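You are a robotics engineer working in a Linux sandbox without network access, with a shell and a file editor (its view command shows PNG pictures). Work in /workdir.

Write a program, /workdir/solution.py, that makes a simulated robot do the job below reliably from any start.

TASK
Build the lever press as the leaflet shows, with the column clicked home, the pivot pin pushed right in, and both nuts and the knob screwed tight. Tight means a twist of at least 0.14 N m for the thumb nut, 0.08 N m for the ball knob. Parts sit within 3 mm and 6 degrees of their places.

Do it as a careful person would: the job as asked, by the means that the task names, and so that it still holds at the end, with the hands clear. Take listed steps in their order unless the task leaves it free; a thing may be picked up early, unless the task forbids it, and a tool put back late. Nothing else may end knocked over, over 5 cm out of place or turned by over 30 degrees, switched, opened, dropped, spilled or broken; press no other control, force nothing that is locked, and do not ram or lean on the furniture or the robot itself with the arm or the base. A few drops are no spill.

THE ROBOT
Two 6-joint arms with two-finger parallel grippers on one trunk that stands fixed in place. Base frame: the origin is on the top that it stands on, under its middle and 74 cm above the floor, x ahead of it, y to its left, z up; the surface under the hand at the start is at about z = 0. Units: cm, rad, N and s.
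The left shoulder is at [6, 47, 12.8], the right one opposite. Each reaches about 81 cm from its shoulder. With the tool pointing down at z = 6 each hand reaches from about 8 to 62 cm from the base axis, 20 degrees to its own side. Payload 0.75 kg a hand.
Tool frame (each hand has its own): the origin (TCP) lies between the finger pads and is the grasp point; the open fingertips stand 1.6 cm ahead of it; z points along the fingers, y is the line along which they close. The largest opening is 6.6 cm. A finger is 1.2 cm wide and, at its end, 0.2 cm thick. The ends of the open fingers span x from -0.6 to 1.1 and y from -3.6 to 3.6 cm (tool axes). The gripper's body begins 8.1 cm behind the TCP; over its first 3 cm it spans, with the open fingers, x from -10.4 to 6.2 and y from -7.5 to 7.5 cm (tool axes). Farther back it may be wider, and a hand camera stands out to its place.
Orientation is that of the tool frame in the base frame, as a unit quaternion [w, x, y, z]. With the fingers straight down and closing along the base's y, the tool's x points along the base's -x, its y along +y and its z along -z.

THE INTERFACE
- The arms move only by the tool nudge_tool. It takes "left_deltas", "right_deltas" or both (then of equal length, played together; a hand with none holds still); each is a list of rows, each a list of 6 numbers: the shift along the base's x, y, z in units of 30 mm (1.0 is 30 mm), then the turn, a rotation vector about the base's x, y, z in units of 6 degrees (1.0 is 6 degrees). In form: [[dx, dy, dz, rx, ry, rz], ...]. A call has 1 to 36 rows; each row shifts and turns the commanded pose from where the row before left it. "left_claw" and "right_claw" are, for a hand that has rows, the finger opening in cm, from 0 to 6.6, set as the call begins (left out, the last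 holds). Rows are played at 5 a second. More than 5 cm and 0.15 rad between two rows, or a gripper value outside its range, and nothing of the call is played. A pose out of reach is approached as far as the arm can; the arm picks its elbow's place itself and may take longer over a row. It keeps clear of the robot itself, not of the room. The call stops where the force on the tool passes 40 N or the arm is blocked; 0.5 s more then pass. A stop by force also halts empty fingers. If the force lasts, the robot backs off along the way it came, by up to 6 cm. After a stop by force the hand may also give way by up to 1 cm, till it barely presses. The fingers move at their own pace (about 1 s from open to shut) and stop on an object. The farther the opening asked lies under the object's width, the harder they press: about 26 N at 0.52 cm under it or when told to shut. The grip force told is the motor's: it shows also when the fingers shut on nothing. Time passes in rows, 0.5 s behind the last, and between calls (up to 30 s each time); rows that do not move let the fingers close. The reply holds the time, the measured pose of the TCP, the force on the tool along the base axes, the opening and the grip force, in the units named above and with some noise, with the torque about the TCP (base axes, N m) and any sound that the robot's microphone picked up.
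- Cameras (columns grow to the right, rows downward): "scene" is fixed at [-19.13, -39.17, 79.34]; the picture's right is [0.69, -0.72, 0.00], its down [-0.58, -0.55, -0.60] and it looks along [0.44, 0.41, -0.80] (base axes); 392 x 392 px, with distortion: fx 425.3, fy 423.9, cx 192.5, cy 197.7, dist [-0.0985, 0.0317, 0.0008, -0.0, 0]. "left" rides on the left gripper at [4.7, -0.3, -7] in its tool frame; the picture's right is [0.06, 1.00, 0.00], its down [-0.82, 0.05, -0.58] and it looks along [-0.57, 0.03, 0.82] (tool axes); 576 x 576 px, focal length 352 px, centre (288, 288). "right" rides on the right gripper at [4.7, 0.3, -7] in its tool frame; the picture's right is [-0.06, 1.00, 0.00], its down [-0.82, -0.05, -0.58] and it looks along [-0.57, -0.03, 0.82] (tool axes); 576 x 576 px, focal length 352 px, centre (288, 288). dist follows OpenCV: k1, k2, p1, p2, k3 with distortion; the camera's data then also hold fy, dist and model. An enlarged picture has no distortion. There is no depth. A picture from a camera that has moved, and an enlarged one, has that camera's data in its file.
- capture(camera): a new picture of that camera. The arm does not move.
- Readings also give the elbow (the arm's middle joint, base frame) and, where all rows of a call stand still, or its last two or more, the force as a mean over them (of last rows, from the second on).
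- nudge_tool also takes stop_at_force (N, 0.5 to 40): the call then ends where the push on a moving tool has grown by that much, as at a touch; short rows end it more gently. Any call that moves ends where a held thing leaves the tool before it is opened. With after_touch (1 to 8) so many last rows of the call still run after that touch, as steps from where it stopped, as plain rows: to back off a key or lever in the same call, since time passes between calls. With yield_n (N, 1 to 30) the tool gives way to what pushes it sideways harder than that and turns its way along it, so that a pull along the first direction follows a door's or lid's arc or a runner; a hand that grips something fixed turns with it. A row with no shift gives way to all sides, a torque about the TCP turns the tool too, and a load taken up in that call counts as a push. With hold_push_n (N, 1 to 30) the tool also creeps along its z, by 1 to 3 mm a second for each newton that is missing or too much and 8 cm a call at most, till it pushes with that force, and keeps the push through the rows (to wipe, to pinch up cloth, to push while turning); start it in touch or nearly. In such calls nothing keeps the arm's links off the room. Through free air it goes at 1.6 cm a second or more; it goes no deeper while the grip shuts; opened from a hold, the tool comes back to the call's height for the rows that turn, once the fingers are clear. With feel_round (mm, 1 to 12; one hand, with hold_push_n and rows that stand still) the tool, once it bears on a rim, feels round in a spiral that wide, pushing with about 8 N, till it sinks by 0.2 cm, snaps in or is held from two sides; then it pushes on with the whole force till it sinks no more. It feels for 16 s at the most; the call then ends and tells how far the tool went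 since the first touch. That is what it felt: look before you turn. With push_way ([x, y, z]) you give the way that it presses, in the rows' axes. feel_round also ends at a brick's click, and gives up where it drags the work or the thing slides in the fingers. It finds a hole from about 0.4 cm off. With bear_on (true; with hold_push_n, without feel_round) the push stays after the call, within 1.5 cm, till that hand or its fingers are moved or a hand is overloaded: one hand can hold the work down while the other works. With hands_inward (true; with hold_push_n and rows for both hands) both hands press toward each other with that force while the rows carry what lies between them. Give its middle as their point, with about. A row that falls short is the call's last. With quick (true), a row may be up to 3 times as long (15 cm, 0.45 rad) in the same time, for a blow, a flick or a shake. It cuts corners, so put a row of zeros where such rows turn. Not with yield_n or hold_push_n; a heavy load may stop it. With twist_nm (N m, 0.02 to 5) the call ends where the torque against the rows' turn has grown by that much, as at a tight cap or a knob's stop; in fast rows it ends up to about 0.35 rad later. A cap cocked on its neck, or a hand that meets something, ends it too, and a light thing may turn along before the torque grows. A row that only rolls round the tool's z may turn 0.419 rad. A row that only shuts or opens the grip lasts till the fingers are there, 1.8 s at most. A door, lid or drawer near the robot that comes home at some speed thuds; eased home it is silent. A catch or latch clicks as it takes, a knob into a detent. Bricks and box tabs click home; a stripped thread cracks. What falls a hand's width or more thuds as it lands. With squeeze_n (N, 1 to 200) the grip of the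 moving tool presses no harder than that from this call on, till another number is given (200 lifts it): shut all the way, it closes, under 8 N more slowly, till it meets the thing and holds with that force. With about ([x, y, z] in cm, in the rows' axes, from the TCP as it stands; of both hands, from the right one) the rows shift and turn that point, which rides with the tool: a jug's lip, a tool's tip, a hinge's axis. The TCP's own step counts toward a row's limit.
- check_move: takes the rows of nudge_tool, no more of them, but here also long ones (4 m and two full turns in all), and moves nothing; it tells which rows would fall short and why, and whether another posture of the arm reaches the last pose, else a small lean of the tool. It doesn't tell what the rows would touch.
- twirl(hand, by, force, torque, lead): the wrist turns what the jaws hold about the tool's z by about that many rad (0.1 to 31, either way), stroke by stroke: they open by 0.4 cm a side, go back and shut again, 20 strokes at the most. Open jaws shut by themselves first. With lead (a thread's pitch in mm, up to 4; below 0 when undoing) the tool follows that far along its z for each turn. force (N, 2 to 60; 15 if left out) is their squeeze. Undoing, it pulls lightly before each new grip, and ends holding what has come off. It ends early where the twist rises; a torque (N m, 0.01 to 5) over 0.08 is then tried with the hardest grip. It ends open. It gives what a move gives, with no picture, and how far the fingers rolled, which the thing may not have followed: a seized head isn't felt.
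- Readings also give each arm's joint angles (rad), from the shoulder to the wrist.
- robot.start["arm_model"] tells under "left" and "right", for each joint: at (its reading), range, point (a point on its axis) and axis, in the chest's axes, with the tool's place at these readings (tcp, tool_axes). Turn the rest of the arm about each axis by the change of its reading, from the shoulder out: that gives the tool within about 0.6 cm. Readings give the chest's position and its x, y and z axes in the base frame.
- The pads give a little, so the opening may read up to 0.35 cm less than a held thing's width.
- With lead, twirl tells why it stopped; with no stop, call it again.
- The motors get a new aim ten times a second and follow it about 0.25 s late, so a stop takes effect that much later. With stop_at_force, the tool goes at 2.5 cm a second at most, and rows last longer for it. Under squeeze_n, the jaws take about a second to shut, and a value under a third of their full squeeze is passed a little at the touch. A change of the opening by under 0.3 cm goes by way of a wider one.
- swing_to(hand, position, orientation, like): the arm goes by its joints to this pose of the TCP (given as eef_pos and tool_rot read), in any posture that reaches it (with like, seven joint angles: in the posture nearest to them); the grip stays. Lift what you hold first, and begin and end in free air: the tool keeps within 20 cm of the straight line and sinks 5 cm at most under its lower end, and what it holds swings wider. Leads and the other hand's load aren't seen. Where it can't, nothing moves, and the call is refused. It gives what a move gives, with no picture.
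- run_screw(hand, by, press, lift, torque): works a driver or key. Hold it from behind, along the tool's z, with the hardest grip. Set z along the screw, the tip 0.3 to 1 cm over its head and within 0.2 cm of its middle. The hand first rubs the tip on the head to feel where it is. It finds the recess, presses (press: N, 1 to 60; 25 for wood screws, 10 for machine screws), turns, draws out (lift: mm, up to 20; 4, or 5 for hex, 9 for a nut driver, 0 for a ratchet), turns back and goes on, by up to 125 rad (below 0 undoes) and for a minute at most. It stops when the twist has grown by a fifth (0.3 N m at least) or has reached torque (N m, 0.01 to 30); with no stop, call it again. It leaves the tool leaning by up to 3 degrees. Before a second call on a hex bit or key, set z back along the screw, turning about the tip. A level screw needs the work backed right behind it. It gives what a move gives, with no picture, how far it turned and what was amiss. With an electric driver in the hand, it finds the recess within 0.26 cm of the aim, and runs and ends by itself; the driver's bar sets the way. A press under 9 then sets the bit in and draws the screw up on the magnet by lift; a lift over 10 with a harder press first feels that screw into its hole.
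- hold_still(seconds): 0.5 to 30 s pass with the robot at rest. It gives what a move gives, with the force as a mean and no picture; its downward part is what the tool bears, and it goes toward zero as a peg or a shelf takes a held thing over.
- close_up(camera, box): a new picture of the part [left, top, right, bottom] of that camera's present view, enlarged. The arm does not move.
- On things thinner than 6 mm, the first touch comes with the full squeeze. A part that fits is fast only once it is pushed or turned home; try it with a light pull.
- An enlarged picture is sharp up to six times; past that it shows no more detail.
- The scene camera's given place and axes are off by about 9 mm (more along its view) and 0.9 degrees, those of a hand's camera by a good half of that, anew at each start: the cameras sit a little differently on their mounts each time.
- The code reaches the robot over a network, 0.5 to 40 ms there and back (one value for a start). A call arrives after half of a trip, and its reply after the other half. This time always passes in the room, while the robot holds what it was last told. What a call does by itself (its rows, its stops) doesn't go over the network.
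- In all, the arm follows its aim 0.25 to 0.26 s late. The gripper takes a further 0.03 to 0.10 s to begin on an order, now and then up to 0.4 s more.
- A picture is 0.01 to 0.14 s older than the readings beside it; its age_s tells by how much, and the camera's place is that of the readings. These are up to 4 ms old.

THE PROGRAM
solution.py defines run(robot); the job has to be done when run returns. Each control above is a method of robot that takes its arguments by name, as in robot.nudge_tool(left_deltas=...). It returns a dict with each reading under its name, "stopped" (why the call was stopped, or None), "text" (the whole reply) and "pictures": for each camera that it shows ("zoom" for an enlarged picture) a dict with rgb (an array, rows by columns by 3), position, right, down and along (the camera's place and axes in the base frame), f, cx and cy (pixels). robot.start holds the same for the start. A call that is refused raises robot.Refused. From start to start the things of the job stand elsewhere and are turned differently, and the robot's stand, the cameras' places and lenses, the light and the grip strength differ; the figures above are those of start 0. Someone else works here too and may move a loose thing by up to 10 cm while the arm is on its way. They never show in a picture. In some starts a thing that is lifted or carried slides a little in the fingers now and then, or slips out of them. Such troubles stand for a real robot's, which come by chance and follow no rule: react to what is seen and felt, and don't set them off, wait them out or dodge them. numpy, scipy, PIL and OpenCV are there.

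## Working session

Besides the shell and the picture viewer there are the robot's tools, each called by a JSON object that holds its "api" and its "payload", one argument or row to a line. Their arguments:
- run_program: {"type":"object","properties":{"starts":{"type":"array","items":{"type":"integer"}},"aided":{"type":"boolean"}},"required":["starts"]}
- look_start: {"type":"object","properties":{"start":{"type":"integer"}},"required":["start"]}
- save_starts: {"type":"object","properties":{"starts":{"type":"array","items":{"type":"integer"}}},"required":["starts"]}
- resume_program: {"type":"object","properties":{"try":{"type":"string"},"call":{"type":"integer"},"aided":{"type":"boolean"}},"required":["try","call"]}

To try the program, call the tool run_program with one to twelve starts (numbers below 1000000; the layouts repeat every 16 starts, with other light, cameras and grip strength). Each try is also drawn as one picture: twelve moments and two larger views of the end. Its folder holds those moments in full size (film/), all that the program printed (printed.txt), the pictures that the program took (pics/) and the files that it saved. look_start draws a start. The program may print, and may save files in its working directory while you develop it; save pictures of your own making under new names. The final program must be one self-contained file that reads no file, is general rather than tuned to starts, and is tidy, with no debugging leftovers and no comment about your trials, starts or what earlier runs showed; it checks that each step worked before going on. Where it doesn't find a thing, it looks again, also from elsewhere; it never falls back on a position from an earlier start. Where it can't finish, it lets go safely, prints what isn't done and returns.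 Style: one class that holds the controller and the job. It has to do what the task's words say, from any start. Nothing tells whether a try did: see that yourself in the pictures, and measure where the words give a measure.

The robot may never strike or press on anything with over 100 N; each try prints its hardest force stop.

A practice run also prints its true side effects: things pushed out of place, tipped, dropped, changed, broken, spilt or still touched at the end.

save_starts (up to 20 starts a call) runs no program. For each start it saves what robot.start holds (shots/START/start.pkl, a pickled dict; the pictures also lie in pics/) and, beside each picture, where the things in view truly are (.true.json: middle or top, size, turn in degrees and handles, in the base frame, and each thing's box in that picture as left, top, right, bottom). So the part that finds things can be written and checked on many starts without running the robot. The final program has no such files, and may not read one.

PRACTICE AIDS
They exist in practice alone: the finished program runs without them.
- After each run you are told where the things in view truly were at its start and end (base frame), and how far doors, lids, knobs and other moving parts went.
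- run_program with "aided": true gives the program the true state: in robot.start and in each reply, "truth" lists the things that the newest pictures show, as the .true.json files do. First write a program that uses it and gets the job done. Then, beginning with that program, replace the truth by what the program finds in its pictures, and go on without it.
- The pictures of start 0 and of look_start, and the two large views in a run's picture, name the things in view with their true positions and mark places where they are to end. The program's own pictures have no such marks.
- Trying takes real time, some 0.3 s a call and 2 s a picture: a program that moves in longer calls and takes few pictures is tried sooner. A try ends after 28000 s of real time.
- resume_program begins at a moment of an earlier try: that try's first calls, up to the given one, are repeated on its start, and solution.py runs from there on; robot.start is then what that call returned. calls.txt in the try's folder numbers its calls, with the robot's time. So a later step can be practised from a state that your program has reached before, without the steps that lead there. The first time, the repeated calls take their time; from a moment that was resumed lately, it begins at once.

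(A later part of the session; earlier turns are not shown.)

```bash
cd /workdir && cat src/a_geom.py src/b_kit.py
```

```text
from contextlib import suppress
from functools import lru_cache
from types import SimpleNamespace

import cv2
import numpy as np
from scipy.spatial import ConvexHull
from scipy.spatial.transform import Rotation

# A plain record that equals only itself.
Bag = type("Bag", (SimpleNamespace,), {"__eq__": object.__eq__, "__hash__": object.__hash__})

# ---------------------------------------------------------------- frames (cm, rad)

PI = np.pi
DEG = PI / 180
X, Y, Z = np.eye(3)
norm = np.linalg.norm


def rot(vector):
    return cv2.Rodrigues(np.asarray(vector, float))[0]


def rotvec(matrix):
    return Rotation.from_matrix(matrix[..., :3, :3]).as_rotvec()


def frame(position=(0, 0, 0), axes=np.eye(3)):
    pose = np.eye(4)
    pose[:3, :3], pose[:3, 3] = axes, position
    return pose


def turn(vector):
    return frame(axes=rot(vector))


def inv(pose):
    return frame(-pose[:3, 3] @ pose[:3, :3], pose[:3, :3].T)


def carry(pose, points):
    return np.asarray(points, float) @ pose[:3, :3].T + pose[:3, 3]


def step(twist):
    return frame(twist[:3], rot(twist[3:]))


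def twist_of(pose):
    return np.concatenate([pose[..., :3, 3], rotvec(pose)], -1)


def rigid(pose):
    """The pose freed of rounding errors, which would grow from one use to the next."""
    return step(twist_of(pose))


def adjoint(pose):
    """Takes a twist in the pose's own frame to the frame that the pose is given in."""
    axes = pose[:3, :3]
    return np.block([[axes, np.cross(np.eye(3), pose[:3, 3]) @ axes], [np.zeros((3, 3)), axes]])


def unit(vectors):
    return vectors / np.maximum(norm(vectors, axis=-1, keepdims=True), 1e-12)


def heading(pose):
    return np.arctan2(pose[1, 0], pose[0, 0])


def swing(start, end):
    """The shortest rotation that takes one direction to another, as a vector."""
    axis = np.cross(start, end)
    return unit(axis) * np.arctan2(norm(axis), start @ end)


# ---------------------------------------------------------------- solid models

def square(x, y, *levels):
    """Corners of stacked rectangles, each given as (z, half length, half width)."""
    return np.array([(x + i * a, y + j * b, z) for z, a, b in levels for i in (-1, 1) for j in (-1, 1)])


def lathe(x, y, *levels, sides=28):
    """Corners of stacked circles, each given as (z, radius)."""
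    angles = np.arange(sides) * 2 * PI / sides
    return np.array([(x + r * np.cos(a), y + r * np.sin(a), z) for z, r in levels for a in angles])


def crosswise(x, z, *levels):
    """A lathed solid along y."""
    return lathe(x, z, *levels)[:, [0, 2, 1]]


def slab(outline, half):
    """An outline in x and z, given a thickness along y."""
    return np.array([(x, y, z) for x, z in outline for y in (-half, half)])


def block(x, y, a, b, low, high, radius=0.0):
    """A box with rounded edges."""
    core = square(x, y, (low + radius, a - radius, b - radius), (high - radius, a - radius, b - radius))
    arc = np.array([(np.cos(t), np.sin(t), 0) for t in np.radians([0, 20, 45, 70, 90])])
    rounds = np.vstack([np.roll(arc, k, 1) for k in range(3)]) * radius
    return np.unique(np.vstack([c + rounds * np.sign(c - core.mean(0)) for c in core]).round(6), axis=0)


def make_shape(solids, holes=(), spacing=0.15, ball=None, berth=0.0):
    """A union of convex solids less convex holes, with sample points along all of its edges."""
    planes, rows = [], []
    for index, corners in enumerate([*solids, *holes]):
        hull = ConvexHull(corners)
        planes.append(hull.equations[np.unique(hull.equations.round(4) + 0.0, axis=0, return_index=True)[1]])
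        side = 1 if index < len(solids) else -1
        for face, others in enumerate(hull.neighbors):
            for k, other in enumerate(others):
                one, two = hull.equations[[face, other], :3]
                if other < face or one @ two > 0.9999:
                    continue
                a, b = corners[np.delete(hull.simplices[face], k)]
                length = norm(b - a)
                middle = unit(one + two)
                crease = 1.0 if one @ two < 0.88 else 0.3 * (length > 0.5 and np.sort(abs(middle))[1] > 0.7 and one @ two < 0.95)
                if not crease and length < 0.15:
                    continue
                count = max(1, round(length / spacing))
                for t in (np.arange(count) + 0.5) / count:
                    rows.append([*a + (b - a) * t, *(b - a) / length, *one, *two, *middle * side,
                                 crease, length / count, index])
    rows = np.array(rows)
    corners = np.vstack(solids)
    shape = Bag(solids=list(solids), planes=np.vstack(planes), starts=np.cumsum([0] + [len(p) for p in planes[:-1]]),
                ball=ball, berth=berth, corners=corners[ConvexHull(corners).vertices], low=corners.min(0), high=corners.max(0))
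    shape.middle, shape.radius = (shape.low + shape.high) / 2, norm(shape.high - shape.low) / 2
    across = np.cross(rows[:, 3:6], rows[:, 12:15])
    filled = sum(inside(shape, rows[:, :3] + 0.012 * (np.cos(a) * rows[:, 12:15] + np.sin(a) * across)).astype(int)
                 for a in (np.arange(24) + 0.37) * PI / 12)
    real = (filled > 0) & (filled < 23) & ((abs(filled - 12) > 1) | (rows[:, 15] < 1))
    shape.edges = rows[real & ((rows[:, 15] == 1) | (rows[:, 17] < len(solids)))]
    skin = np.vstack([corners, rows[rows[:, 17] < len(solids), :3]])
    shape.skin = skin[np.unique((skin / (4 * spacing)).round() + 0.0, axis=0, return_index=True)[1]]
    scatter = np.random.default_rng(0).uniform(shape.low, shape.high, (400, 3))
    shape.core = scatter[inside(shape, scatter)][:80]
    return shape


def depths(shape, points):
    """How far the points lie outside each solid and hole (below zero within it)."""
    return np.maximum.reduceat(points @ shape.planes[:, :3].T + shape.planes[:, 3], shape.starts, axis=1)


def inside(shape, points):
    within, count = depths(shape, points) < 0, len(shape.solids)
    return within[:, :count].any(1) & ~within[:, count:].any(1)


def overlaps(bodies, shape):
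    """Whether any of the bodies, with their poses in the shape's frame, cuts into it."""
    return any(inside(shape, carry(pose, body.skin)).any() or inside(body, carry(inv(pose), shape.skin)).any() for body, pose in bodies)


def hides(shape, points, eye):
    """Whether the shape lies between each point and the eye (all in the shape's frame)."""
    span = norm(eye - points, axis=1)[:, None]
    rate = (eye - points) / span @ shape.planes[:, :3].T
    rate[abs(rate) < 1e-9] = 1e-9
    cut = -(points @ shape.planes[:, :3].T + shape.planes[:, 3]) / rate
    enter = np.maximum(np.maximum.reduceat(np.where(rate < 0, cut, -1e9), shape.starts, axis=1), 0.04)
    leave = np.minimum(np.minimum.reduceat(np.where(rate > 0, cut, 1e9), shape.starts, axis=1), span)
    count = len(shape.solids)
    probe = np.hstack([enter[:, :count], leave[:, count:]])[:, :, None] + 0.01
    within = (probe > enter[:, None]) & (probe < leave[:, None])
    return (within[..., :count].any(2) & ~within[..., count:].any(2)).any(1)


def gaps(bodies, obstacles, far=4.0):
    """The free distance from the bodies to each obstacle; both are lists of shapes with their poses."""
    middles = np.array([carry(pose, shape.middle) for shape, pose in obstacles])
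    radii, berths = np.array([(shape.radius, shape.berth) for shape, _ in obstacles]).T
    result = far + berths
    for shape, pose in bodies:
        for k in np.flatnonzero(norm(middles - carry(pose, shape.middle), axis=1) < radii + shape.radius + result):
            other, between = obstacles[k][0], inv(obstacles[k][1]) @ pose
            middle = carry(between, shape.middle)
            if norm(middle - np.clip(middle, other.low, other.high)) < shape.radius + result[k]:
                result[k] = min(result[k], depths(other, carry(between, shape.skin))[:, :len(other.solids)].min(),
                                depths(shape, carry(inv(between), other.skin))[:, :len(shape.solids)].min())
    return result - berths


# ---------------------------------------------------------------- the kit

def bore(x, y, radius, low, high, chamfer):
    """A round hole with a chamfered mouth."""
    return [lathe(x, y, (low, radius), (high - chamfer, radius)),
            lathe(x, y, (high - chamfer, radius), (high, radius + chamfer))]


def pocket(x, a, b, low, high, chamfer):
    """A rectangular hole with a chamfered mouth."""
    return [square(x, 0, (low, a, b), (high - chamfer, a, b)),
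            square(x, 0, (high - chamfer, a, b), (high, a + chamfer, b + chamfer))]


def pin_hole(x, z, half):
    """A hole along y, chamfered at both ends."""
    return [crosswise(x, z, (0.1 - half, 0.415), (half - 0.1, 0.415)),
            *(crosswise(x, z, (s * (half - 0.1), 0.415), (s * half, 0.515)) for s in (-1, 1))]


SHAPES = {
    "base": make_shape(
        [block(0, 0, 9.5, 4.8, 0, 1.4, 0.3), block(-6, 0, 2.2, 2.2, 1.25, 3.8, 0.13), block(6.45, 0, 0.8, 3.6, 1.3, 2.75, 0.1),
         *(lathe(0.5, y, (1.2, 0.29), (3.6, 0.29), (3.7, 0.2)) for y in (-3.2, 3.2))],
        pocket(-6, 1.22, 1.22, 1.4, 3.8, 0.16) + pocket(6.45, 0.27, 2.83, 1.4, 2.75, 0.13), 0.25),
    "plate": make_shape([block(0, 0, 2, 4.4, 0, 1)],
                        pocket(0, 1.13, 1.83, 0, 1, 0.1) + bore(0, -3.2, 0.34, 0, 1, 0.1) + bore(0, 3.2, 0.34, 0, 1, 0.1)),
    "nut": make_shape([lathe(0, 0, (0.4, 1.1), (1.3, 1.1), (1.4, 1.06)), lathe(0, 0, (0, 0.7), (0.4, 0.7))],
                      bore(0, 0, 0.34, 0, 1.4, 0.08)),
    "nest": make_shape([square(0, 0, (0, 1.04, 1.74), (0.06, 1.1, 1.8), (1.17, 1.1, 1.8)), block(0, 0, 1.1, 1.8, 1.23, 2.33)],
                       pocket(0, 0.34, 1.35, 1.2, 2.33, 0.06)),
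    "guard": make_shape([square(0, 0, (0, 0.24, 2.8), (5.6, 0.24, 2.8), (6, 0.24, 2.4))]),
    "column": make_shape([square(0, 0, (0, 1.15, 1.15), (0.05, 1.2, 1.2), (9, 1.2, 1.2)),
                          square(0, 0, (9, 0.8, 0.8), (11.08, 0.8, 0.8), (11.23, 0.66, 0.66))]),
    "head": make_shape(
        [block(3.25, 0, 5.05, 1.7, 0, 2.4, 0.08), block(2.7, 0, 1.1, 0.635, 2.4, 6.8),
         *(block(2.7, y, 1.1, 0.3825, 2.3, 8.8, 0.1) for y in (-1.0175, 1.0175))],
        [block(0, 0, 0.825, 0.825, 0, 2.4)] + bore(6.5, 0, 0.925, 0, 2.4, 0.12) + pin_hole(2.7, 7.6, 1.4), 0.2),
    "bush": make_shape([lathe(0, 0, (0, 0.83), (0.07, 0.9), (2.4, 0.9)), lathe(0, 0, (2.4, 1.3), (3.2, 1.3)),
                        lathe(0, 0, (3.2, 0.645), (3.7, 0.645))], bore(0, 0, 0.54, 0, 3.7, 0.08)),
    "spring": make_shape([lathe(0, 0, (0.21, 0.98), (1.99, 0.98))], [lathe(0, 0, (0.21, 0.745), (1.99, 0.745))]),
    "ram": make_shape([lathe(0, 0, (0, 0.4), (0.1, 0.5), (8.6, 0.5)), lathe(0, 0, (8.6, 1.1), (9.6, 1.1))]),
    "lever": make_shape(
        [slab([(-2.2, 0), (-1.23, 0), (-1.13, 0.1), (-1.13, 2), (-2.2, 2)], 0.6), block(0, 0, 1.13, 0.6, 0.4, 2),
         slab([(1.13, 0.1), (1.23, 0), (5.3, 0), (10.8, 1.1), (10.8, 2), (1.13, 2)], 0.6),
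         lathe(9.95, 0, (2, 0.39), (3.1, 0.39), (3.2, 0.3))], pin_hole(0, 1.2, 0.6)),
    "pin": make_shape([lathe(0, 0, (-1.8, 1), (0, 1), sides=6)[:, [0, 2, 1]],
                       crosswise(0, 0, (0, 0.4), (2.88, 0.4), (3.1, 0.25))]),
    "knob": make_shape([lathe(0, 0, *((1.22 + 1.5 * np.sin(a), 1.5 * np.cos(a)) for a in np.linspace(-0.95, 1.45, 9)), sides=16)],
                       ball=(1.22 * Z, 1.47)),
    "holder": make_shape([block(-2.6, 0, 2.2, 3.6, 0, 3), block(2.2, 0, 2.6, 3.6, 0, 1.58)],
                         [lathe(-2.6, 0, (0.4, 0.65), (3, 0.65)), block(2.6, 0, 0.4, 2.97, 0.4, 1.58)], 0.25),
    "leaflet": make_shape([slab([(-9.65, 0.2), (4.5, 26.5), (4.8, 26.35), (-9.35, 0.05)], 21)], spacing=0.5, berth=1.5),
}
SHAPES["spring"].corners = lathe(0, 0, (0, 1), (2.2, 1))  # It rests on its wire ends, beyond the rims that show.


def grip(point, across, width, tilt=0, blind=(0, 0)):
    """Where the pads meet a part, the line along which they close, the tool's best tilt about that line
    in degrees, and the tilts at which the part would hide itself from the hand's camera."""
    return Bag(point=np.array(point, float), across=across, width=width, tilt=tilt, blind=blind)


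def kind(colour, turns, grips=(), host=None, places=(), depth=0.0, way=-Z, camera=None, hover=0.35, lead=frame(), falls=()):
    """A part: its turns of symmetry (0 if round), its places on its host, how deep and which way it goes in,
    the side of the host from which that is best watched, how far out and how far askew it is lined up,
    and the sides on which it can come to lie when it falls."""
    spins = [turn(Z * angle) for angle in np.linspace(0, 2 * PI, turns or 24, endpoint=False)]
    return Bag(colour=colour, turns=turns, spins=spins, grips=grips, host=host, places=[frame(p) for p in places],
               depth=depth, way=way, camera=camera, hover=hover, lead=lead, rests=[-Z, *falls])


def slant(degrees):
    """The way down as a part sees it when it has tipped by that much about its y."""
    return rot(-Y * degrees * DEG) @ -Z


def cocked(degrees, shift):
    """The lever raised by that much about the rear edge of the fork's floor, and shifted along itself."""
    return frame((-1.1, 0, 0.4), rot(-Y * degrees * DEG)) @ frame((1.1 + shift, 0, -0.4))


KINDS = {
    "base": kind("green", 1, [grip((-6, 0, 2.3), X, 4.4)]),
    "plate": kind("dark", 2, [grip((0, 0, 0.8), X, 4), grip((1.565, 0, 0.8), X, 0.87)], "base", [(0.5, 0, 1.4)], 2.3),
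    "nut": kind("steel", 0, [grip((0, 0, z), X, 2.2) for z in (1.1, 0.5)], "plate", [(0, -3.2, 1), (0, 3.2, 1)], 1.3,
                falls=[X, Z]),
    "nest": kind("yellow", 2, [grip((0, 0, z), *side) for z in (1.95, 1.15) for side in ((X, 2.2), (Y, 3.6))],
                 "plate", [(0, 0, 0)], 1.0, hover=1.6, falls=[X, Y, Z]),
    "guard": kind("yellow", 2, [grip((0, 0, 5), X, 0.5), grip((0, 0, 4.8), Y, 5.6), grip((0.45, 0, 3.4), Y, 5.6),
                                grip((0.45, 0, 3), Z, 6)], "base", [(6.45, 0, 1.4)], 1.4, falls=[X]),
    "column": kind("steel", 4, [grip((0, 0, 10.4), X, 1.6), grip((0, 0, 5.5), X, 2.4)], "base", [(-6, 0, 1.4)], 2.4,
                   camera=-X, falls=[X]),
    "head": kind("green", 1, [grip((2.7, 0, 7.4), Y, 2.8), grip((2.7, 0, 4.2), X, 2.2), grip((2.7, 0, 3.4), Y, 2.8)],
                 "column", [(0, 0, 9)], 2.25, camera=-X, falls=[Y, -Y, slant(125), slant(-118)]),
    "bush": kind("yellow", 0, [grip((0, 0, 3.1), X, 2.6), grip((0, 0, 2.7), X, 2.6), grip((0, 0, 1), X, 1.8)],
                 "head", [(6.5, 0, 0)], 2.4, camera=X, falls=[slant(80.3), Z]),
    "spring": kind("blue", 0, [grip((0, 0, z), X, 2) for z in (1.4, 1.1)], "head", [(6.5, 0, 3.2)], 0.5, camera=X,
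                   falls=[X]),
    "ram": kind("steel", 0, [grip((0, 0, 9.2), X, 2.2, -8, (0, 50)), grip((0, 0, 6.6), X, 1, -8, (0, 50))],
                "head", [(6.5, 0, -3.2)], 6.9, camera=X, hover=2.05, falls=[slant(86)]),
    "lever": kind("red", 1, [grip((3.5, 0, 1.2), Y, 1.2, 4), grip((5.9, 0, 1.03), Z, 1.95, 90)], "head", [(2.7, 0, 6.4)], 2.0,
                  camera=-X, lead=frame(0.2 * Z) @ cocked(6, -0.45), falls=[Y, -Y]),
    "pin": kind("steel", 1, [grip((0, -1.1, 0.05), X, 2, 15), grip((0, 0.65, 0), Y, 4.9)], "head", [(2.7, -1.4, 7.6)], 3.1,
                way=Y, camera=-Y, falls=[-Y]),
    "knob": kind("dark", 0, [grip((0, 0, 1.25), X, 2.9)], "lever", [(9.95, 0, 2)], 1.2, camera=X, falls=[X]),
    "holder": kind("wood", 1),
    "leaflet": kind("steel", 1),
}
PLAINEST_FIRST = "base leaflet head lever holder spring nest bush knob plate column pin nut ram guard".split()
TWISTS = {"nut": 0.14, "knob": 0.08}
THREAD = 12 * PI
# The gap that a seated part may seem to leave. It is wider where a click or the twist already tells that it is home.
SEATED = dict.fromkeys(KINDS, 0.16) | {"nut": 0.25, "column": 0.25, "knob": 0.8}
IN_HOLDER = {"ram": frame((-2.6, 0, 0.4)), "guard": frame((2.6, 0, 0.4))}


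def resting(shape, down, yaw, place):
    """The pose of a shape that lies on the table with its middle over that place."""
    axes = rot(Z * yaw) @ (rot(X * PI) if down[2] > 0.99 else rot(swing(down, -Z)))
    return frame([*(place[:2] - (axes @ shape.middle)[:2]), -(shape.corners @ axes[2]).min()], axes)


def leanings(turns):
    """Ways down, about 20 degrees apart, for a part that leans on something."""
    return [rot(Z * yaw) @ slant(tip) for tip in range(20, 180, 20)
            for yaw in (np.arange(0, 2 * PI / turns, 0.4 / np.sin(tip * DEG)) if turns else [0])]
```

```bash
cd /workdir && cat src/d_arm.py src/e_control.py
```

```text
# ---------------------------------------------------------------- the robot's body and kinematics

UPPER, FORE, HAND, CRANK = np.hypot(30, 5.95), 30.0, 19.99, np.arctan2(5.95, 30)
LOWEST = np.array([-2.9, -1.6, 0.62, -2.8, 0.3, -2.95])
HIGHEST = np.array([2.9, 1.15, 2.9, 2.8, 2.12, 2.95])
STRETCHED = 0.85
MIDDLE = np.array([0.9, 0.1, 1.5, 0, 1.5, 0])
PACE = np.array([0.06, 0.05, 0.07, 0.09, 0.09, 0.11])
ARM_SPREAD = np.array([0.008, 0.008, 0.008, 0.04, 0.04, 0.04, *[0.006] * 6, 0.4, 0.25, 0.3, 0.005, 0.005])
MOUNT_SPREAD = np.array([0.3, 0.3, 0.75, 0.006, 0.006, 0.006])
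SLACK = np.array([0.06, 0.06, 0.06, 0.003, 0.003, 0.003])
HOLD_SPREAD = np.array([0.1, 0.03, 0.1, 0.012, 0.03, 0.012])
FOLLOW_SPREAD = np.array([0.06, 0.06, 0.06, 0.005, 0.005, 0.008])
STIFFNESS = np.array([120, 130, 550, 60, 150, 30]) * 145
PAD = np.array([0.3, 0, 1.0])

FINGERS = [make_shape([np.array([(x, s * y, z) for z, xs, ys in [(1.6, (-0.1, 0.89), (0, 0.18)), (-5, (-2.45, 2.26), (0.644, 2.91))]
                                 for x in xs for y in ys])], spacing=0.2) for s in (-1, 1)]
CARRIAGE = make_shape([block(0.2, 0, 3.2, 1.6, -8.2, -5)], spacing=0.4)
PALM = make_shape([block(0, 0, 2.5, 7.6, -10.5, -8.1), block(4.5, 0, 1.9, 2.2, -12, -6.6),
                   block(-6.8, 0, 5, 3.2, -15, -9.5), block(0, 0, 4, 4, -24, -10)], spacing=0.4)
LINK = make_shape([block(0, 0, 4.5, 4.5, -3, 32)], spacing=0.8)
FOOT = make_shape([lathe(0, 0, (0, 11), (1, 11), sides=8) @ rot(Z * PI / 8), lathe(0, 0, (0, 7.6), (17, 7.6), sides=12),
                   block(-10.5, 0, 9, 4, 0, 5.2)], spacing=0.6)
POST = make_shape([lathe(0, 0, (0, 5.6), (4.2, 5.6), (8, 4), (11.5, 3), sides=12),
                   np.vstack([lathe(0, 0, (11, 2.3), sides=8), lathe(-20, 0, (55, 2.5), sides=8)])], spacing=0.5)
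TABLE = make_shape([block(27.5, 0, 44.5, 60, -10, 0)], spacing=10)
WORKTOP = Bag(solids=[square(27, 0, (0, 43, 60))])


def links(arm, joints):
    """Frames of the upper arm, the forearm and the tool, and the joints' axes."""
    waist = rot(Z * arm.side * joints[0])
    upper = frame(arm.shoulder, waist @ rot(Y * (joints[1] + CRANK)))
    fore = frame(carry(upper, Z * UPPER), waist @ rot(Y * (joints[1] + joints[2])))
    rolled = fore[:3, :3] @ rot(Z * arm.side * joints[3])
    hand = rolled @ rot(Y * joints[4]) @ rot(Z * arm.side * joints[5])
    tool = frame(carry(fore, Z * FORE) + hand[:, 2] * HAND, hand)
    axes = [arm.side * Z, waist[:, 1], waist[:, 1], arm.side * rolled[:, 2], rolled[:, 1], arm.side * hand[:, 2]]
    return upper, fore, tool, np.array(axes)


def forward(arm, joints):
    return links(arm, joints)[2]


def jacobian(arm, joints):
    """The tool's twist, in its own axes, for a turn of each joint."""
    _, fore, tool, axes = links(arm, joints)
    pivots = np.array([arm.shoulder] * 2 + [fore[:3, 3]] + [carry(fore, Z * FORE)] * 3)
    return np.hstack([np.cross(axes, tool[:3, 3] - pivots) @ tool[:3, :3], axes @ tool[:3, :3]]).T


def backward(arm, tool):
    """Joint angles for a tool pose, with the elbow up."""
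    wrist = carry(tool, -Z * HAND) - arm.shoulder
    bend = np.arccos(np.clip((wrist @ wrist - UPPER ** 2 - FORE ** 2) / (2 * UPPER * FORE), -1, 1))
    waist = np.arctan2(wrist[1], wrist[0])
    lean = np.arctan2(norm(wrist[:2]), wrist[2]) - np.arctan2(FORE * np.sin(bend), UPPER + FORE * np.cos(bend))
    hand = (rot(Z * waist) @ rot(Y * (lean + bend))).T @ tool[:3, :3]
    return np.array([arm.side * waist, lean - CRANK, bend + CRANK, arm.side * np.arctan2(hand[1, 2], hand[0, 2]),
                     np.arccos(np.clip(hand[2, 2], -1, 1)), arm.side * np.arctan2(hand[2, 1], -hand[2, 0])])


def stand(arm):
    """How the arm's foot is truly shifted and tilted. The errors are joint offsets, joint gains, shift and tilt."""
    return frame(arm.shoulder + arm.errors[12:15], rot([*arm.errors[15:17], 0])) @ frame(-arm.shoulder)


def true_joints(arm, joints):
    return joints + arm.errors[:6] + arm.errors[6:12] * (joints - MIDDLE)


def tool_at(arm, joints):
    """Where the tool truly is at these joint readings."""
    return stand(arm) @ forward(arm, true_joints(arm, joints))


def joints_for(arm, tool):
    """The joint readings that truly bring the tool to this pose."""
    return (backward(arm, inv(stand(arm)) @ tool) - arm.errors[:6] + arm.errors[6:12] * MIDDLE) / (1 + arm.errors[6:12])


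def eye_jacobian(arm, joints):
    """The camera's twist, in its own axes, for a change of each error of the arm and of the mount."""
    turning = adjoint(inv(arm.mount)) @ jacobian(arm, true_joints(arm, joints))
    footing = adjoint(inv(tool_at(arm, joints) @ arm.mount) @ frame(arm.shoulder))[:, :5]
    return np.hstack([turning, turning * (joints - MIDDLE), footing, np.eye(6)])


def in_range(joints):
    return bool(np.all((joints > LOWEST) & (joints < HIGHEST)))


def strain(joints):
    """How near the joints come to their limits, in one posture or several. A stretched elbow counts most."""
    nearness = np.exp((LOWEST - joints) / 0.15) * [1, 1, 5, 1, 1, 1] + np.exp((joints - HIGHEST) / 0.15)
    return nearness.reshape(-1, 6).max(0).sum()


def finger_bodies(tool, opening):
    return [(finger, tool @ frame(Y * side * opening / 2)) for finger, side in zip(FINGERS, (-1, 1))]


def hand_bodies(tool, opening):
    return [*finger_bodies(tool, opening), (PALM, tool),
            *((CARRIAGE, tool @ frame(Y * side * (opening / 2 + 1.6))) for side in (-1, 1))]


def arm_bodies(arm, joints, opening=None):
    tool = tool_at(arm, joints)
    load = [(arm.load.shape, tool @ arm.hold)] if arm.load else []
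    return [*hand_bodies(tool, opening or arm.opening), (LINK, links(arm, joints)[1]), *load]


def off_table(tool, opening):
    """Whether the hand keeps off the table; the fingertips may just touch it."""
    return all(carry(pose, shape.corners)[:, 2].min() > (-0.15 if shape in FINGERS else 0.5)
               for shape, pose in hand_bodies(tool, opening))


def pivot(vector):
    """A turn about the middle of the pads."""
    return frame(PAD, rot(vector)) @ frame(-PAD)


@lru_cache
def holds(name):
    """Ways to hold a part. Each has the part's pose in the tool's frame and tells how the part can rest when held so."""
    entry, shape, found = KINDS[name], SHAPES[name], []
    rests = [resting(shape, down, 0, 0 * Z) for down in entry.rests]
    for rank, way in enumerate(entry.grips):
        for across in (way.across, -way.across)[:1 + (entry.turns == 1 or way.point[:2].any())]:
            for tilt in (0, 8, -8, 16, -16, *range(30, 181, 10), *range(-30, -180, -10)):
                ahead = rot(across * tilt * DEG) @ (-X if across[2] else -Z)
                tool = frame(way.point, np.column_stack([np.cross(across, ahead), across, ahead]))
                tool, opening = tool @ frame(-PAD * [tilt != 0 or name not in TWISTS, 1, 1]), min(way.width + 1.5, 6.6)
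                if not way.blind[0] < tilt < way.blind[1] and not overlaps(hand_bodies(tool, way.width + 0.6), shape):
                    lies = {k for k, pose in enumerate(rests) if any(off_table(pose @ spin @ tool, opening) for spin in entry.spins)}
                    found.append(Bag(pose=inv(tool), width=way.width, opening=opening, tilt=tilt, rank=rank, lies=lies,
                                     askew=abs(abs(tilt) - way.tilt if across[2] else tilt - way.tilt)))
    return found


def polar_pose(arm, bearing, reach, height, lean=0, roll=0, bank=0):
    """A tool pose given round the shoulder; the angles are in degrees and the bearing grows toward the other arm."""
    outward = turn(Z * arm.side * bearing * DEG)
    attitude = turn(X * bank * DEG) @ turn(Y * (180 - lean) * DEG) @ turn(Z * arm.side * roll * DEG)
    return frame(arm.shoulder * [1, 1, 0]) @ outward @ frame([reach, 0, height]) @ attitude


def drawn_in(arm, tool, height, reach):
    """Joint angles for the tool raised to that height and drawn within that reach, or nearer if it must be."""
    outward = (tool[:3, 3] - arm.shoulder) * [1, 1, 0]
    for radius in np.arange(min(reach, norm(outward)), 0, -1.0):
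        joints = joints_for(arm, frame(unit(outward) * radius - outward + Z * max(height - tool[2, 3], 0)) @ tool)
        if joints[2] > STRETCHED:
            break
    return np.clip(joints, LOWEST, HIGHEST)


def joint_line(start, end, pace=1.0):
    count = int(np.max(abs(end - start) / PACE) / pace) + 1
    return list(np.linspace(start, end, count + 1)[1:])


def straight_line(arm, start, end, stride=1.2):
    """Joint angles along a straight move of the tool, about `stride` cm apart."""
    change = twist_of(inv(start) @ end)
    count = int(max(norm(change[:3]), 15 * norm(change[3:])) / stride) + 1
    return [joints_for(arm, start @ step(change * (k + 1) / count)) for k in range(count)]


def row_between(start, end):
    return np.array([*(end[:3, 3] - start[:3, 3]) / 3, *rotvec(end @ inv(start)) / (6 * DEG)])


def servo_lead(joints, sense):
    """How far each motor's aim must lie from its joint, against weight and friction, when moving in that sense."""
    reach = UPPER * np.sin(joints[1] + CRANK) + FORE * np.sin(joints[1] + joints[2])
    weight = np.array([0, -0.63 * (reach - 8.5), -7, 0, 0, 0])
    friction = np.array([2, 4 + 0.28 * reach, 2, 2.5, 3, 1.5])
    return (weight + friction * sense) / 1000


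# ---------------------------------------------------------------- the controller and the job

UNSEEN = frame((25, 0, 1000))
PARK = (30, 19, 27, -5)
SURVEY = [(62, 37, 25), (68, 38, 24, -5, -95), (64, 38, 24, 10, 95), (86, 29, 27, 0, -20), (125, 19, 27, -5),
          (95, 19, 27, -5), (65, 19, 27, -5), (42, 35, 26, 5, 15), (14, 36, 26, 5, -15), (0, 19, 27, -5), PARK]


class Setback(Exception):
    """A step did not work out and may be tried again."""


class Impasse(Setback):
    """A setback that trying again is unlikely to mend."""


class PressBuilder:
    def __init__(self, robot):
        self.robot, self.clicked, self.vacated = robot, False, []
        start = robot.start
        self.arms = [Bag(name=name, side=side, shoulder=np.add(start["arm_model"][name]["point"][1], start["chest position"]),
                         errors=np.zeros(17), sense=np.zeros(6), bias=np.zeros(6), drag=np.zeros(6), load=None, claw=6.6, exit=0 * Z)
                     for name, side in (("left", -1), ("right", 1))]
        self.read(start)
        for arm in self.arms:
            arm.goal, arm.aim = arm.joints, forward(arm, arm.joints)
            picture = start["pictures"][arm.name]
            axes = rot(rotvec(np.column_stack([picture[key] for key in ("right", "down", "along")])))
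            arm.mount = inv(arm.aim) @ frame(picture["position"], axes)
            arm.lens = lens_of(picture)
        self.things = [Bag(name=name, kind=entry, shape=SHAPES[name], seat=seat, pose=UNSEEN, host=None,
                           lost=True, near=False, worked=False, done=False, gap=np.inf, turned=0.0, tried=[], stops=[])
                       for name, entry in KINDS.items() for seat in entry.places or [None]]
        self.parts = [thing for thing in self.things if thing.kind.host]
        self.named = {thing.name: thing for thing in self.things}
        for name, seat in IN_HOLDER.items():
            self.attach(self.named[name], self.named["holder"], seat)

    # ------------------------------------------------------------ moving the joints

    def ask(self, control, **arguments):
        """Calls the robot and listens for the column's catch."""
        reply = getattr(self.robot, control)(**arguments)
        self.clicked |= any(sound in reply["text"].partition("heard")[2] for sound in ("snap", "click"))
        return reply

    def read(self, reply):
        """Takes in the readings; the TCP's place refines the coarser joint angles."""
        self.reply = reply
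        for arm in self.arms:
            coarse = np.delete(reply[f"{arm.name}_joint angles"], 2)
            tool = forward(arm, coarse)
            lever = tool[:3, :3] @ jacobian(arm, coarse)[:3]
            miss = reply[f"{arm.name}_eef_pos"] - tool[:3, 3]
            arm.joints = coarse + lever.T @ np.linalg.solve(lever @ lever.T + 300 * np.eye(3), miss)
            arm.opening = reply[f"{arm.name}_width"]
            arm.tool = tool_at(arm, arm.joints)

    def play(self, arm, orders):
        """Sends the motors' aims as rows. Tells whether all of them were played."""
        rows = []
        for order in orders:
            aim, pieces = forward(arm, order), 2
            while pieces > 1:
                row = row_between(arm.aim, aim)
                rolling = max(norm(row[:3]), norm(np.cross(row[3:], aim[:3, 2]))) < 0.03
                pieces = int(max(norm(row[:3]), norm(row[3:])) / (3.9 if rolling else 1.4)) + 1
                row = (row / pieces).round(2)
                rows.append(row.tolist())
                arm.aim = frame(arm.aim[:3, 3] + 3 * row[:3], rot(row[3:] * 6 * DEG) @ arm.aim[:3, :3])
        for first in range(0, len(rows), 36):
            self.read(self.ask("nudge_tool", **{f"{arm.name}_deltas": rows[first:first + 36], f"{arm.name}_claw": arm.claw}))
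            if self.reply["stopped"]:
                lost = "left the tool" in self.reply["stopped"]
                arm.goal, arm.aim = arm.joints, forward(arm, arm.joints + servo_lead(arm.joints, 0) + arm.bias)
                self.aim_at(arm, arm.joints)
                if lost and arm.load:
                    raise Setback(f"the {arm.load.name} slipped out of the fingers")
                return False
        return True

    def aim_at(self, arm, joints):
        """Goes a short way by the joints, which lands more exactly than rows do and sets the motors' aim anew."""
        sense = np.clip((joints - arm.goal) / 0.004, -1, 1)
        aim = forward(arm, joints + servo_lead(joints, sense) + arm.bias + arm.drag * sense)
        quaternion = np.roll(Rotation.from_matrix(aim[:3, :3]).as_quat(), 1)
        try:
            self.read(self.ask("swing_to", hand=arm.name, position=aim[:3, 3].tolist(), orientation=quaternion.tolist(),
                               like=np.insert(joints, 2, 0).tolist()))
        except self.robot.Refused as why:
            self.note("refused", why)
            return False
        arm.goal, arm.sense, arm.aim = joints, sense, aim
        return True

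    def allowed(self, arm, path, alone=False):
        """Whether the robot would let the arm follow these joint angles, now or once the other arm has left it alone."""
        poses = [arm.aim] + [forward(arm, joints) for joints in path[::-(len(path) // 30 + 1)][::-1]]
        try:
            reply = self.ask("check_move", **{f"{arm.name}_deltas": [row_between(*two).tolist() for two in zip(poses, poses[1:])]})
        except self.robot.Refused:
            return False
        return "fall short" not in reply["text"] or alone and "other arm" in reply["text"]

    def drive(self, arm, path, free=True, force=(0, 0, 0)):
        """Follows joint angles, leading each motor by its sag and friction; in free air it learns these."""
        orders, stroke = [], np.ptp([arm.goal, *path], axis=0)
        for joints, push in zip(path, np.broadcast_to(force, (len(path), 3))):
            arm.goal, arm.sense = joints, np.clip(arm.sense + (joints - arm.goal) / 0.004, -1, 1)
            press = push @ arm.tool[:3, :3] @ jacobian(arm, joints)[:3] / STIFFNESS
            orders.append(joints + servo_lead(joints, arm.sense) + arm.bias + arm.drag * arm.sense + press)
        start = arm.tool
        if not self.play(arm, orders + orders[-1:]) and free:
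            if norm((arm.tool - start)[:3, 3]) < 1 or arm.joints[2] > 1.3:
                raise Setback(f"the {arm.name} arm was stopped on its way")
            # In a stretched arm the joints' friction alone can read as an overload.
            rest = path[np.argmin(norm(path - arm.joints, axis=1)):]
            self.drive(arm, [joints for a, b in zip([arm.joints, *rest], rest) for joints in joint_line(a, b, 0.3)])
        elif free:
            miss = np.clip(arm.goal - arm.joints, -0.03, 0.03) * (stroke > 0.009)
            arm.bias = arm.bias + 0.5 * miss
            arm.drag = np.clip(arm.drag + 0.2 * miss * arm.sense, -0.004, 0.008)

    def settle(self, arm, goal, point=PAD, within=(0.06, 0.15), back=Z, tries=8):
        """Brings a point of the tool within (sideways, upright) cm of its goal. The joints stick, so each try
        draws back and comes in afresh from the same side, with what the last one taught."""
        start, end = joints_for(arm, frame(0.9 * back) @ goal), joints_for(arm, goal)
        away = start - np.where(end - start > -0.002, 0.016, -0.016) * [1, 0.5, 1, 1, 1, 1]
        for count in range(tries):
            miss, twist = carry(goal, point) - carry(arm.tool, point), rotvec(inv(goal) @ arm.tool)
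            if max(norm(miss[:2]) / within[0], abs(miss[2]) / within[1], norm(twist) / 0.013) < 1 + 0.15 * count:
                break
            self.drive(arm, [start, away], free=False)
            if not self.aim_at(arm, end):
                self.drive(arm, joint_line(arm.goal, end, 0.2), free=False)
            arm.bias = arm.bias + (0.4 if count else 0.7) * np.clip(end - arm.joints, -0.015, 0.015)
        arm.sense = arm.sense * [0, 1, 1, 0, 1, 0]  # The joints that bear no weight would creep on.

    def glide(self, arm, goal, stride=0.8, free=True):
        """Moves the tool in a straight line."""
        self.drive(arm, straight_line(arm, tool_at(arm, arm.goal), goal, stride), free)

    def wiggle(self, arm, goal, way, push, sway=3.0, roll=0.02):
        """Pushes toward a pose with about that force (N), swaying and rolling a little so that nothing sticks."""
        joints, angles = joints_for(arm, goal), np.arange(16) * PI / 3
        size = np.minimum(np.minimum(angles + 1, angles[::-1]) / 3, 1)
        circle = np.column_stack([np.cos(angles), np.sin(angles), 0 * angles]) * size[:, None] @ rot(swing(Z, way + 1e-6)).T
        arm.goal, arm.sense = joints, np.zeros(6)
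        self.drive(arm, joints + np.outer(roll * size * np.sin(1.5 * angles), np.eye(6)[5]), free=False, force=sway * circle + push * way)

    def spin(self, arm, tool, roll):
        """Rolls the wrist to that angle, clockwise from behind, with the tool at that place. Gives the twist
        (N m) that the wrist then bears, from its torque and from how far it trails."""
        joints, start, end = joints_for(arm, tool), arm.goal[5], arm.side * roll
        path = [np.append(joints[:5], angle) for angle in np.linspace(start, end, int(abs(end - start) / 0.35) + 2)]
        arm.goal, arm.sense = path[0], np.zeros(6)
        self.drive(arm, path, free=False)
        torque = -np.dot(self.reply[f"{arm.name}_ft_torque"], arm.tool[:3, 2]) - 0.06
        return (torque + 14 * arm.side * (arm.goal - arm.joints)[5]) / 2

    def set_claw(self, arm, opening, rows=4):
        arm.claw = float(min(opening, 6.6))
        self.read(self.ask("nudge_tool", **{f"{arm.name}_deltas": [[0] * 6] * rows, f"{arm.name}_claw": arm.claw}))

    def pinch(self, arm, width, rows=4):
        """Shuts the fingers, which may be late to start. Tells whether they close on something that wide."""
        for count in (rows, 4):
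            self.set_claw(arm, 0, count)
            if abs(arm.opening - width) < 0.35:
                return True
        return False

    def route(self, arm, goal):
        """The shortest of several ways to a tool pose, over or round things, that keeps clear of them; or None."""
        other, end = self.arms[arm is self.arms[0]], joints_for(arm, goal)
        obstacles = self.obstacles() + arm_bodies(other, other.joints)
        need = np.minimum(*(gaps(arm_bodies(arm, joints), obstacles, 3.0) for joints in (arm.joints, end))) - 0.3
        paths = []
        for height, reach in [(h, r) for r in (70, 36, 24) for h in (0, 10, 15, 20, 25, 29, 33)]:
            stops = [arm.goal, *(drawn_in(arm, tool, height, r) for tool, r in
                                 ((arm.tool, 70), (arm.tool, reach), (goal, reach), (goal, 70))), end]
            paths.append([joints for a, b in zip(stops, stops[1:]) for joints in joint_line(a, b)])
        best = Bag(room=-1.5, path=None)
        for path in sorted(paths, key=len):
            room = 0.0
            for joints in path:
                left = gaps(arm_bodies(arm, joints), obstacles, 3.0)
                room = min(room, np.where(left < np.minimum(need, 0.8), -9, left - need).min())
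                if room <= best.room:
                    break
            if room > best.room and self.allowed(arm, path):
                best = Bag(room=room, path=path)
                if room == 0:
                    break
        return best.path

    def travel(self, arm, *goals):
        """Goes to the first of these tool poses to which there is a way."""
        for goal in goals:
            if path := self.route(arm, goal):
                return self.drive(arm, path)
        raise Setback(f"the {arm.name} arm has no clear way")

    def rise(self, arm, height):
        """Lifts the hand by that much, or up to where it is clear of everything."""
        if arm.tool[2, 3] < 25:
            self.drive(arm, joint_line(arm.goal, drawn_in(arm, arm.tool, min(arm.tool[2, 3] + height, 26), 70), 0.5), free=False)

    def park(self, arm):
        goal = polar_pose(arm, *PARK)
        if norm(arm.tool[:3, 3] - goal[:3, 3]) > 5:
            self.travel(arm, goal)

    def make_way(self, arm):
        self.park(self.arms[arm is self.arms[0]])
```

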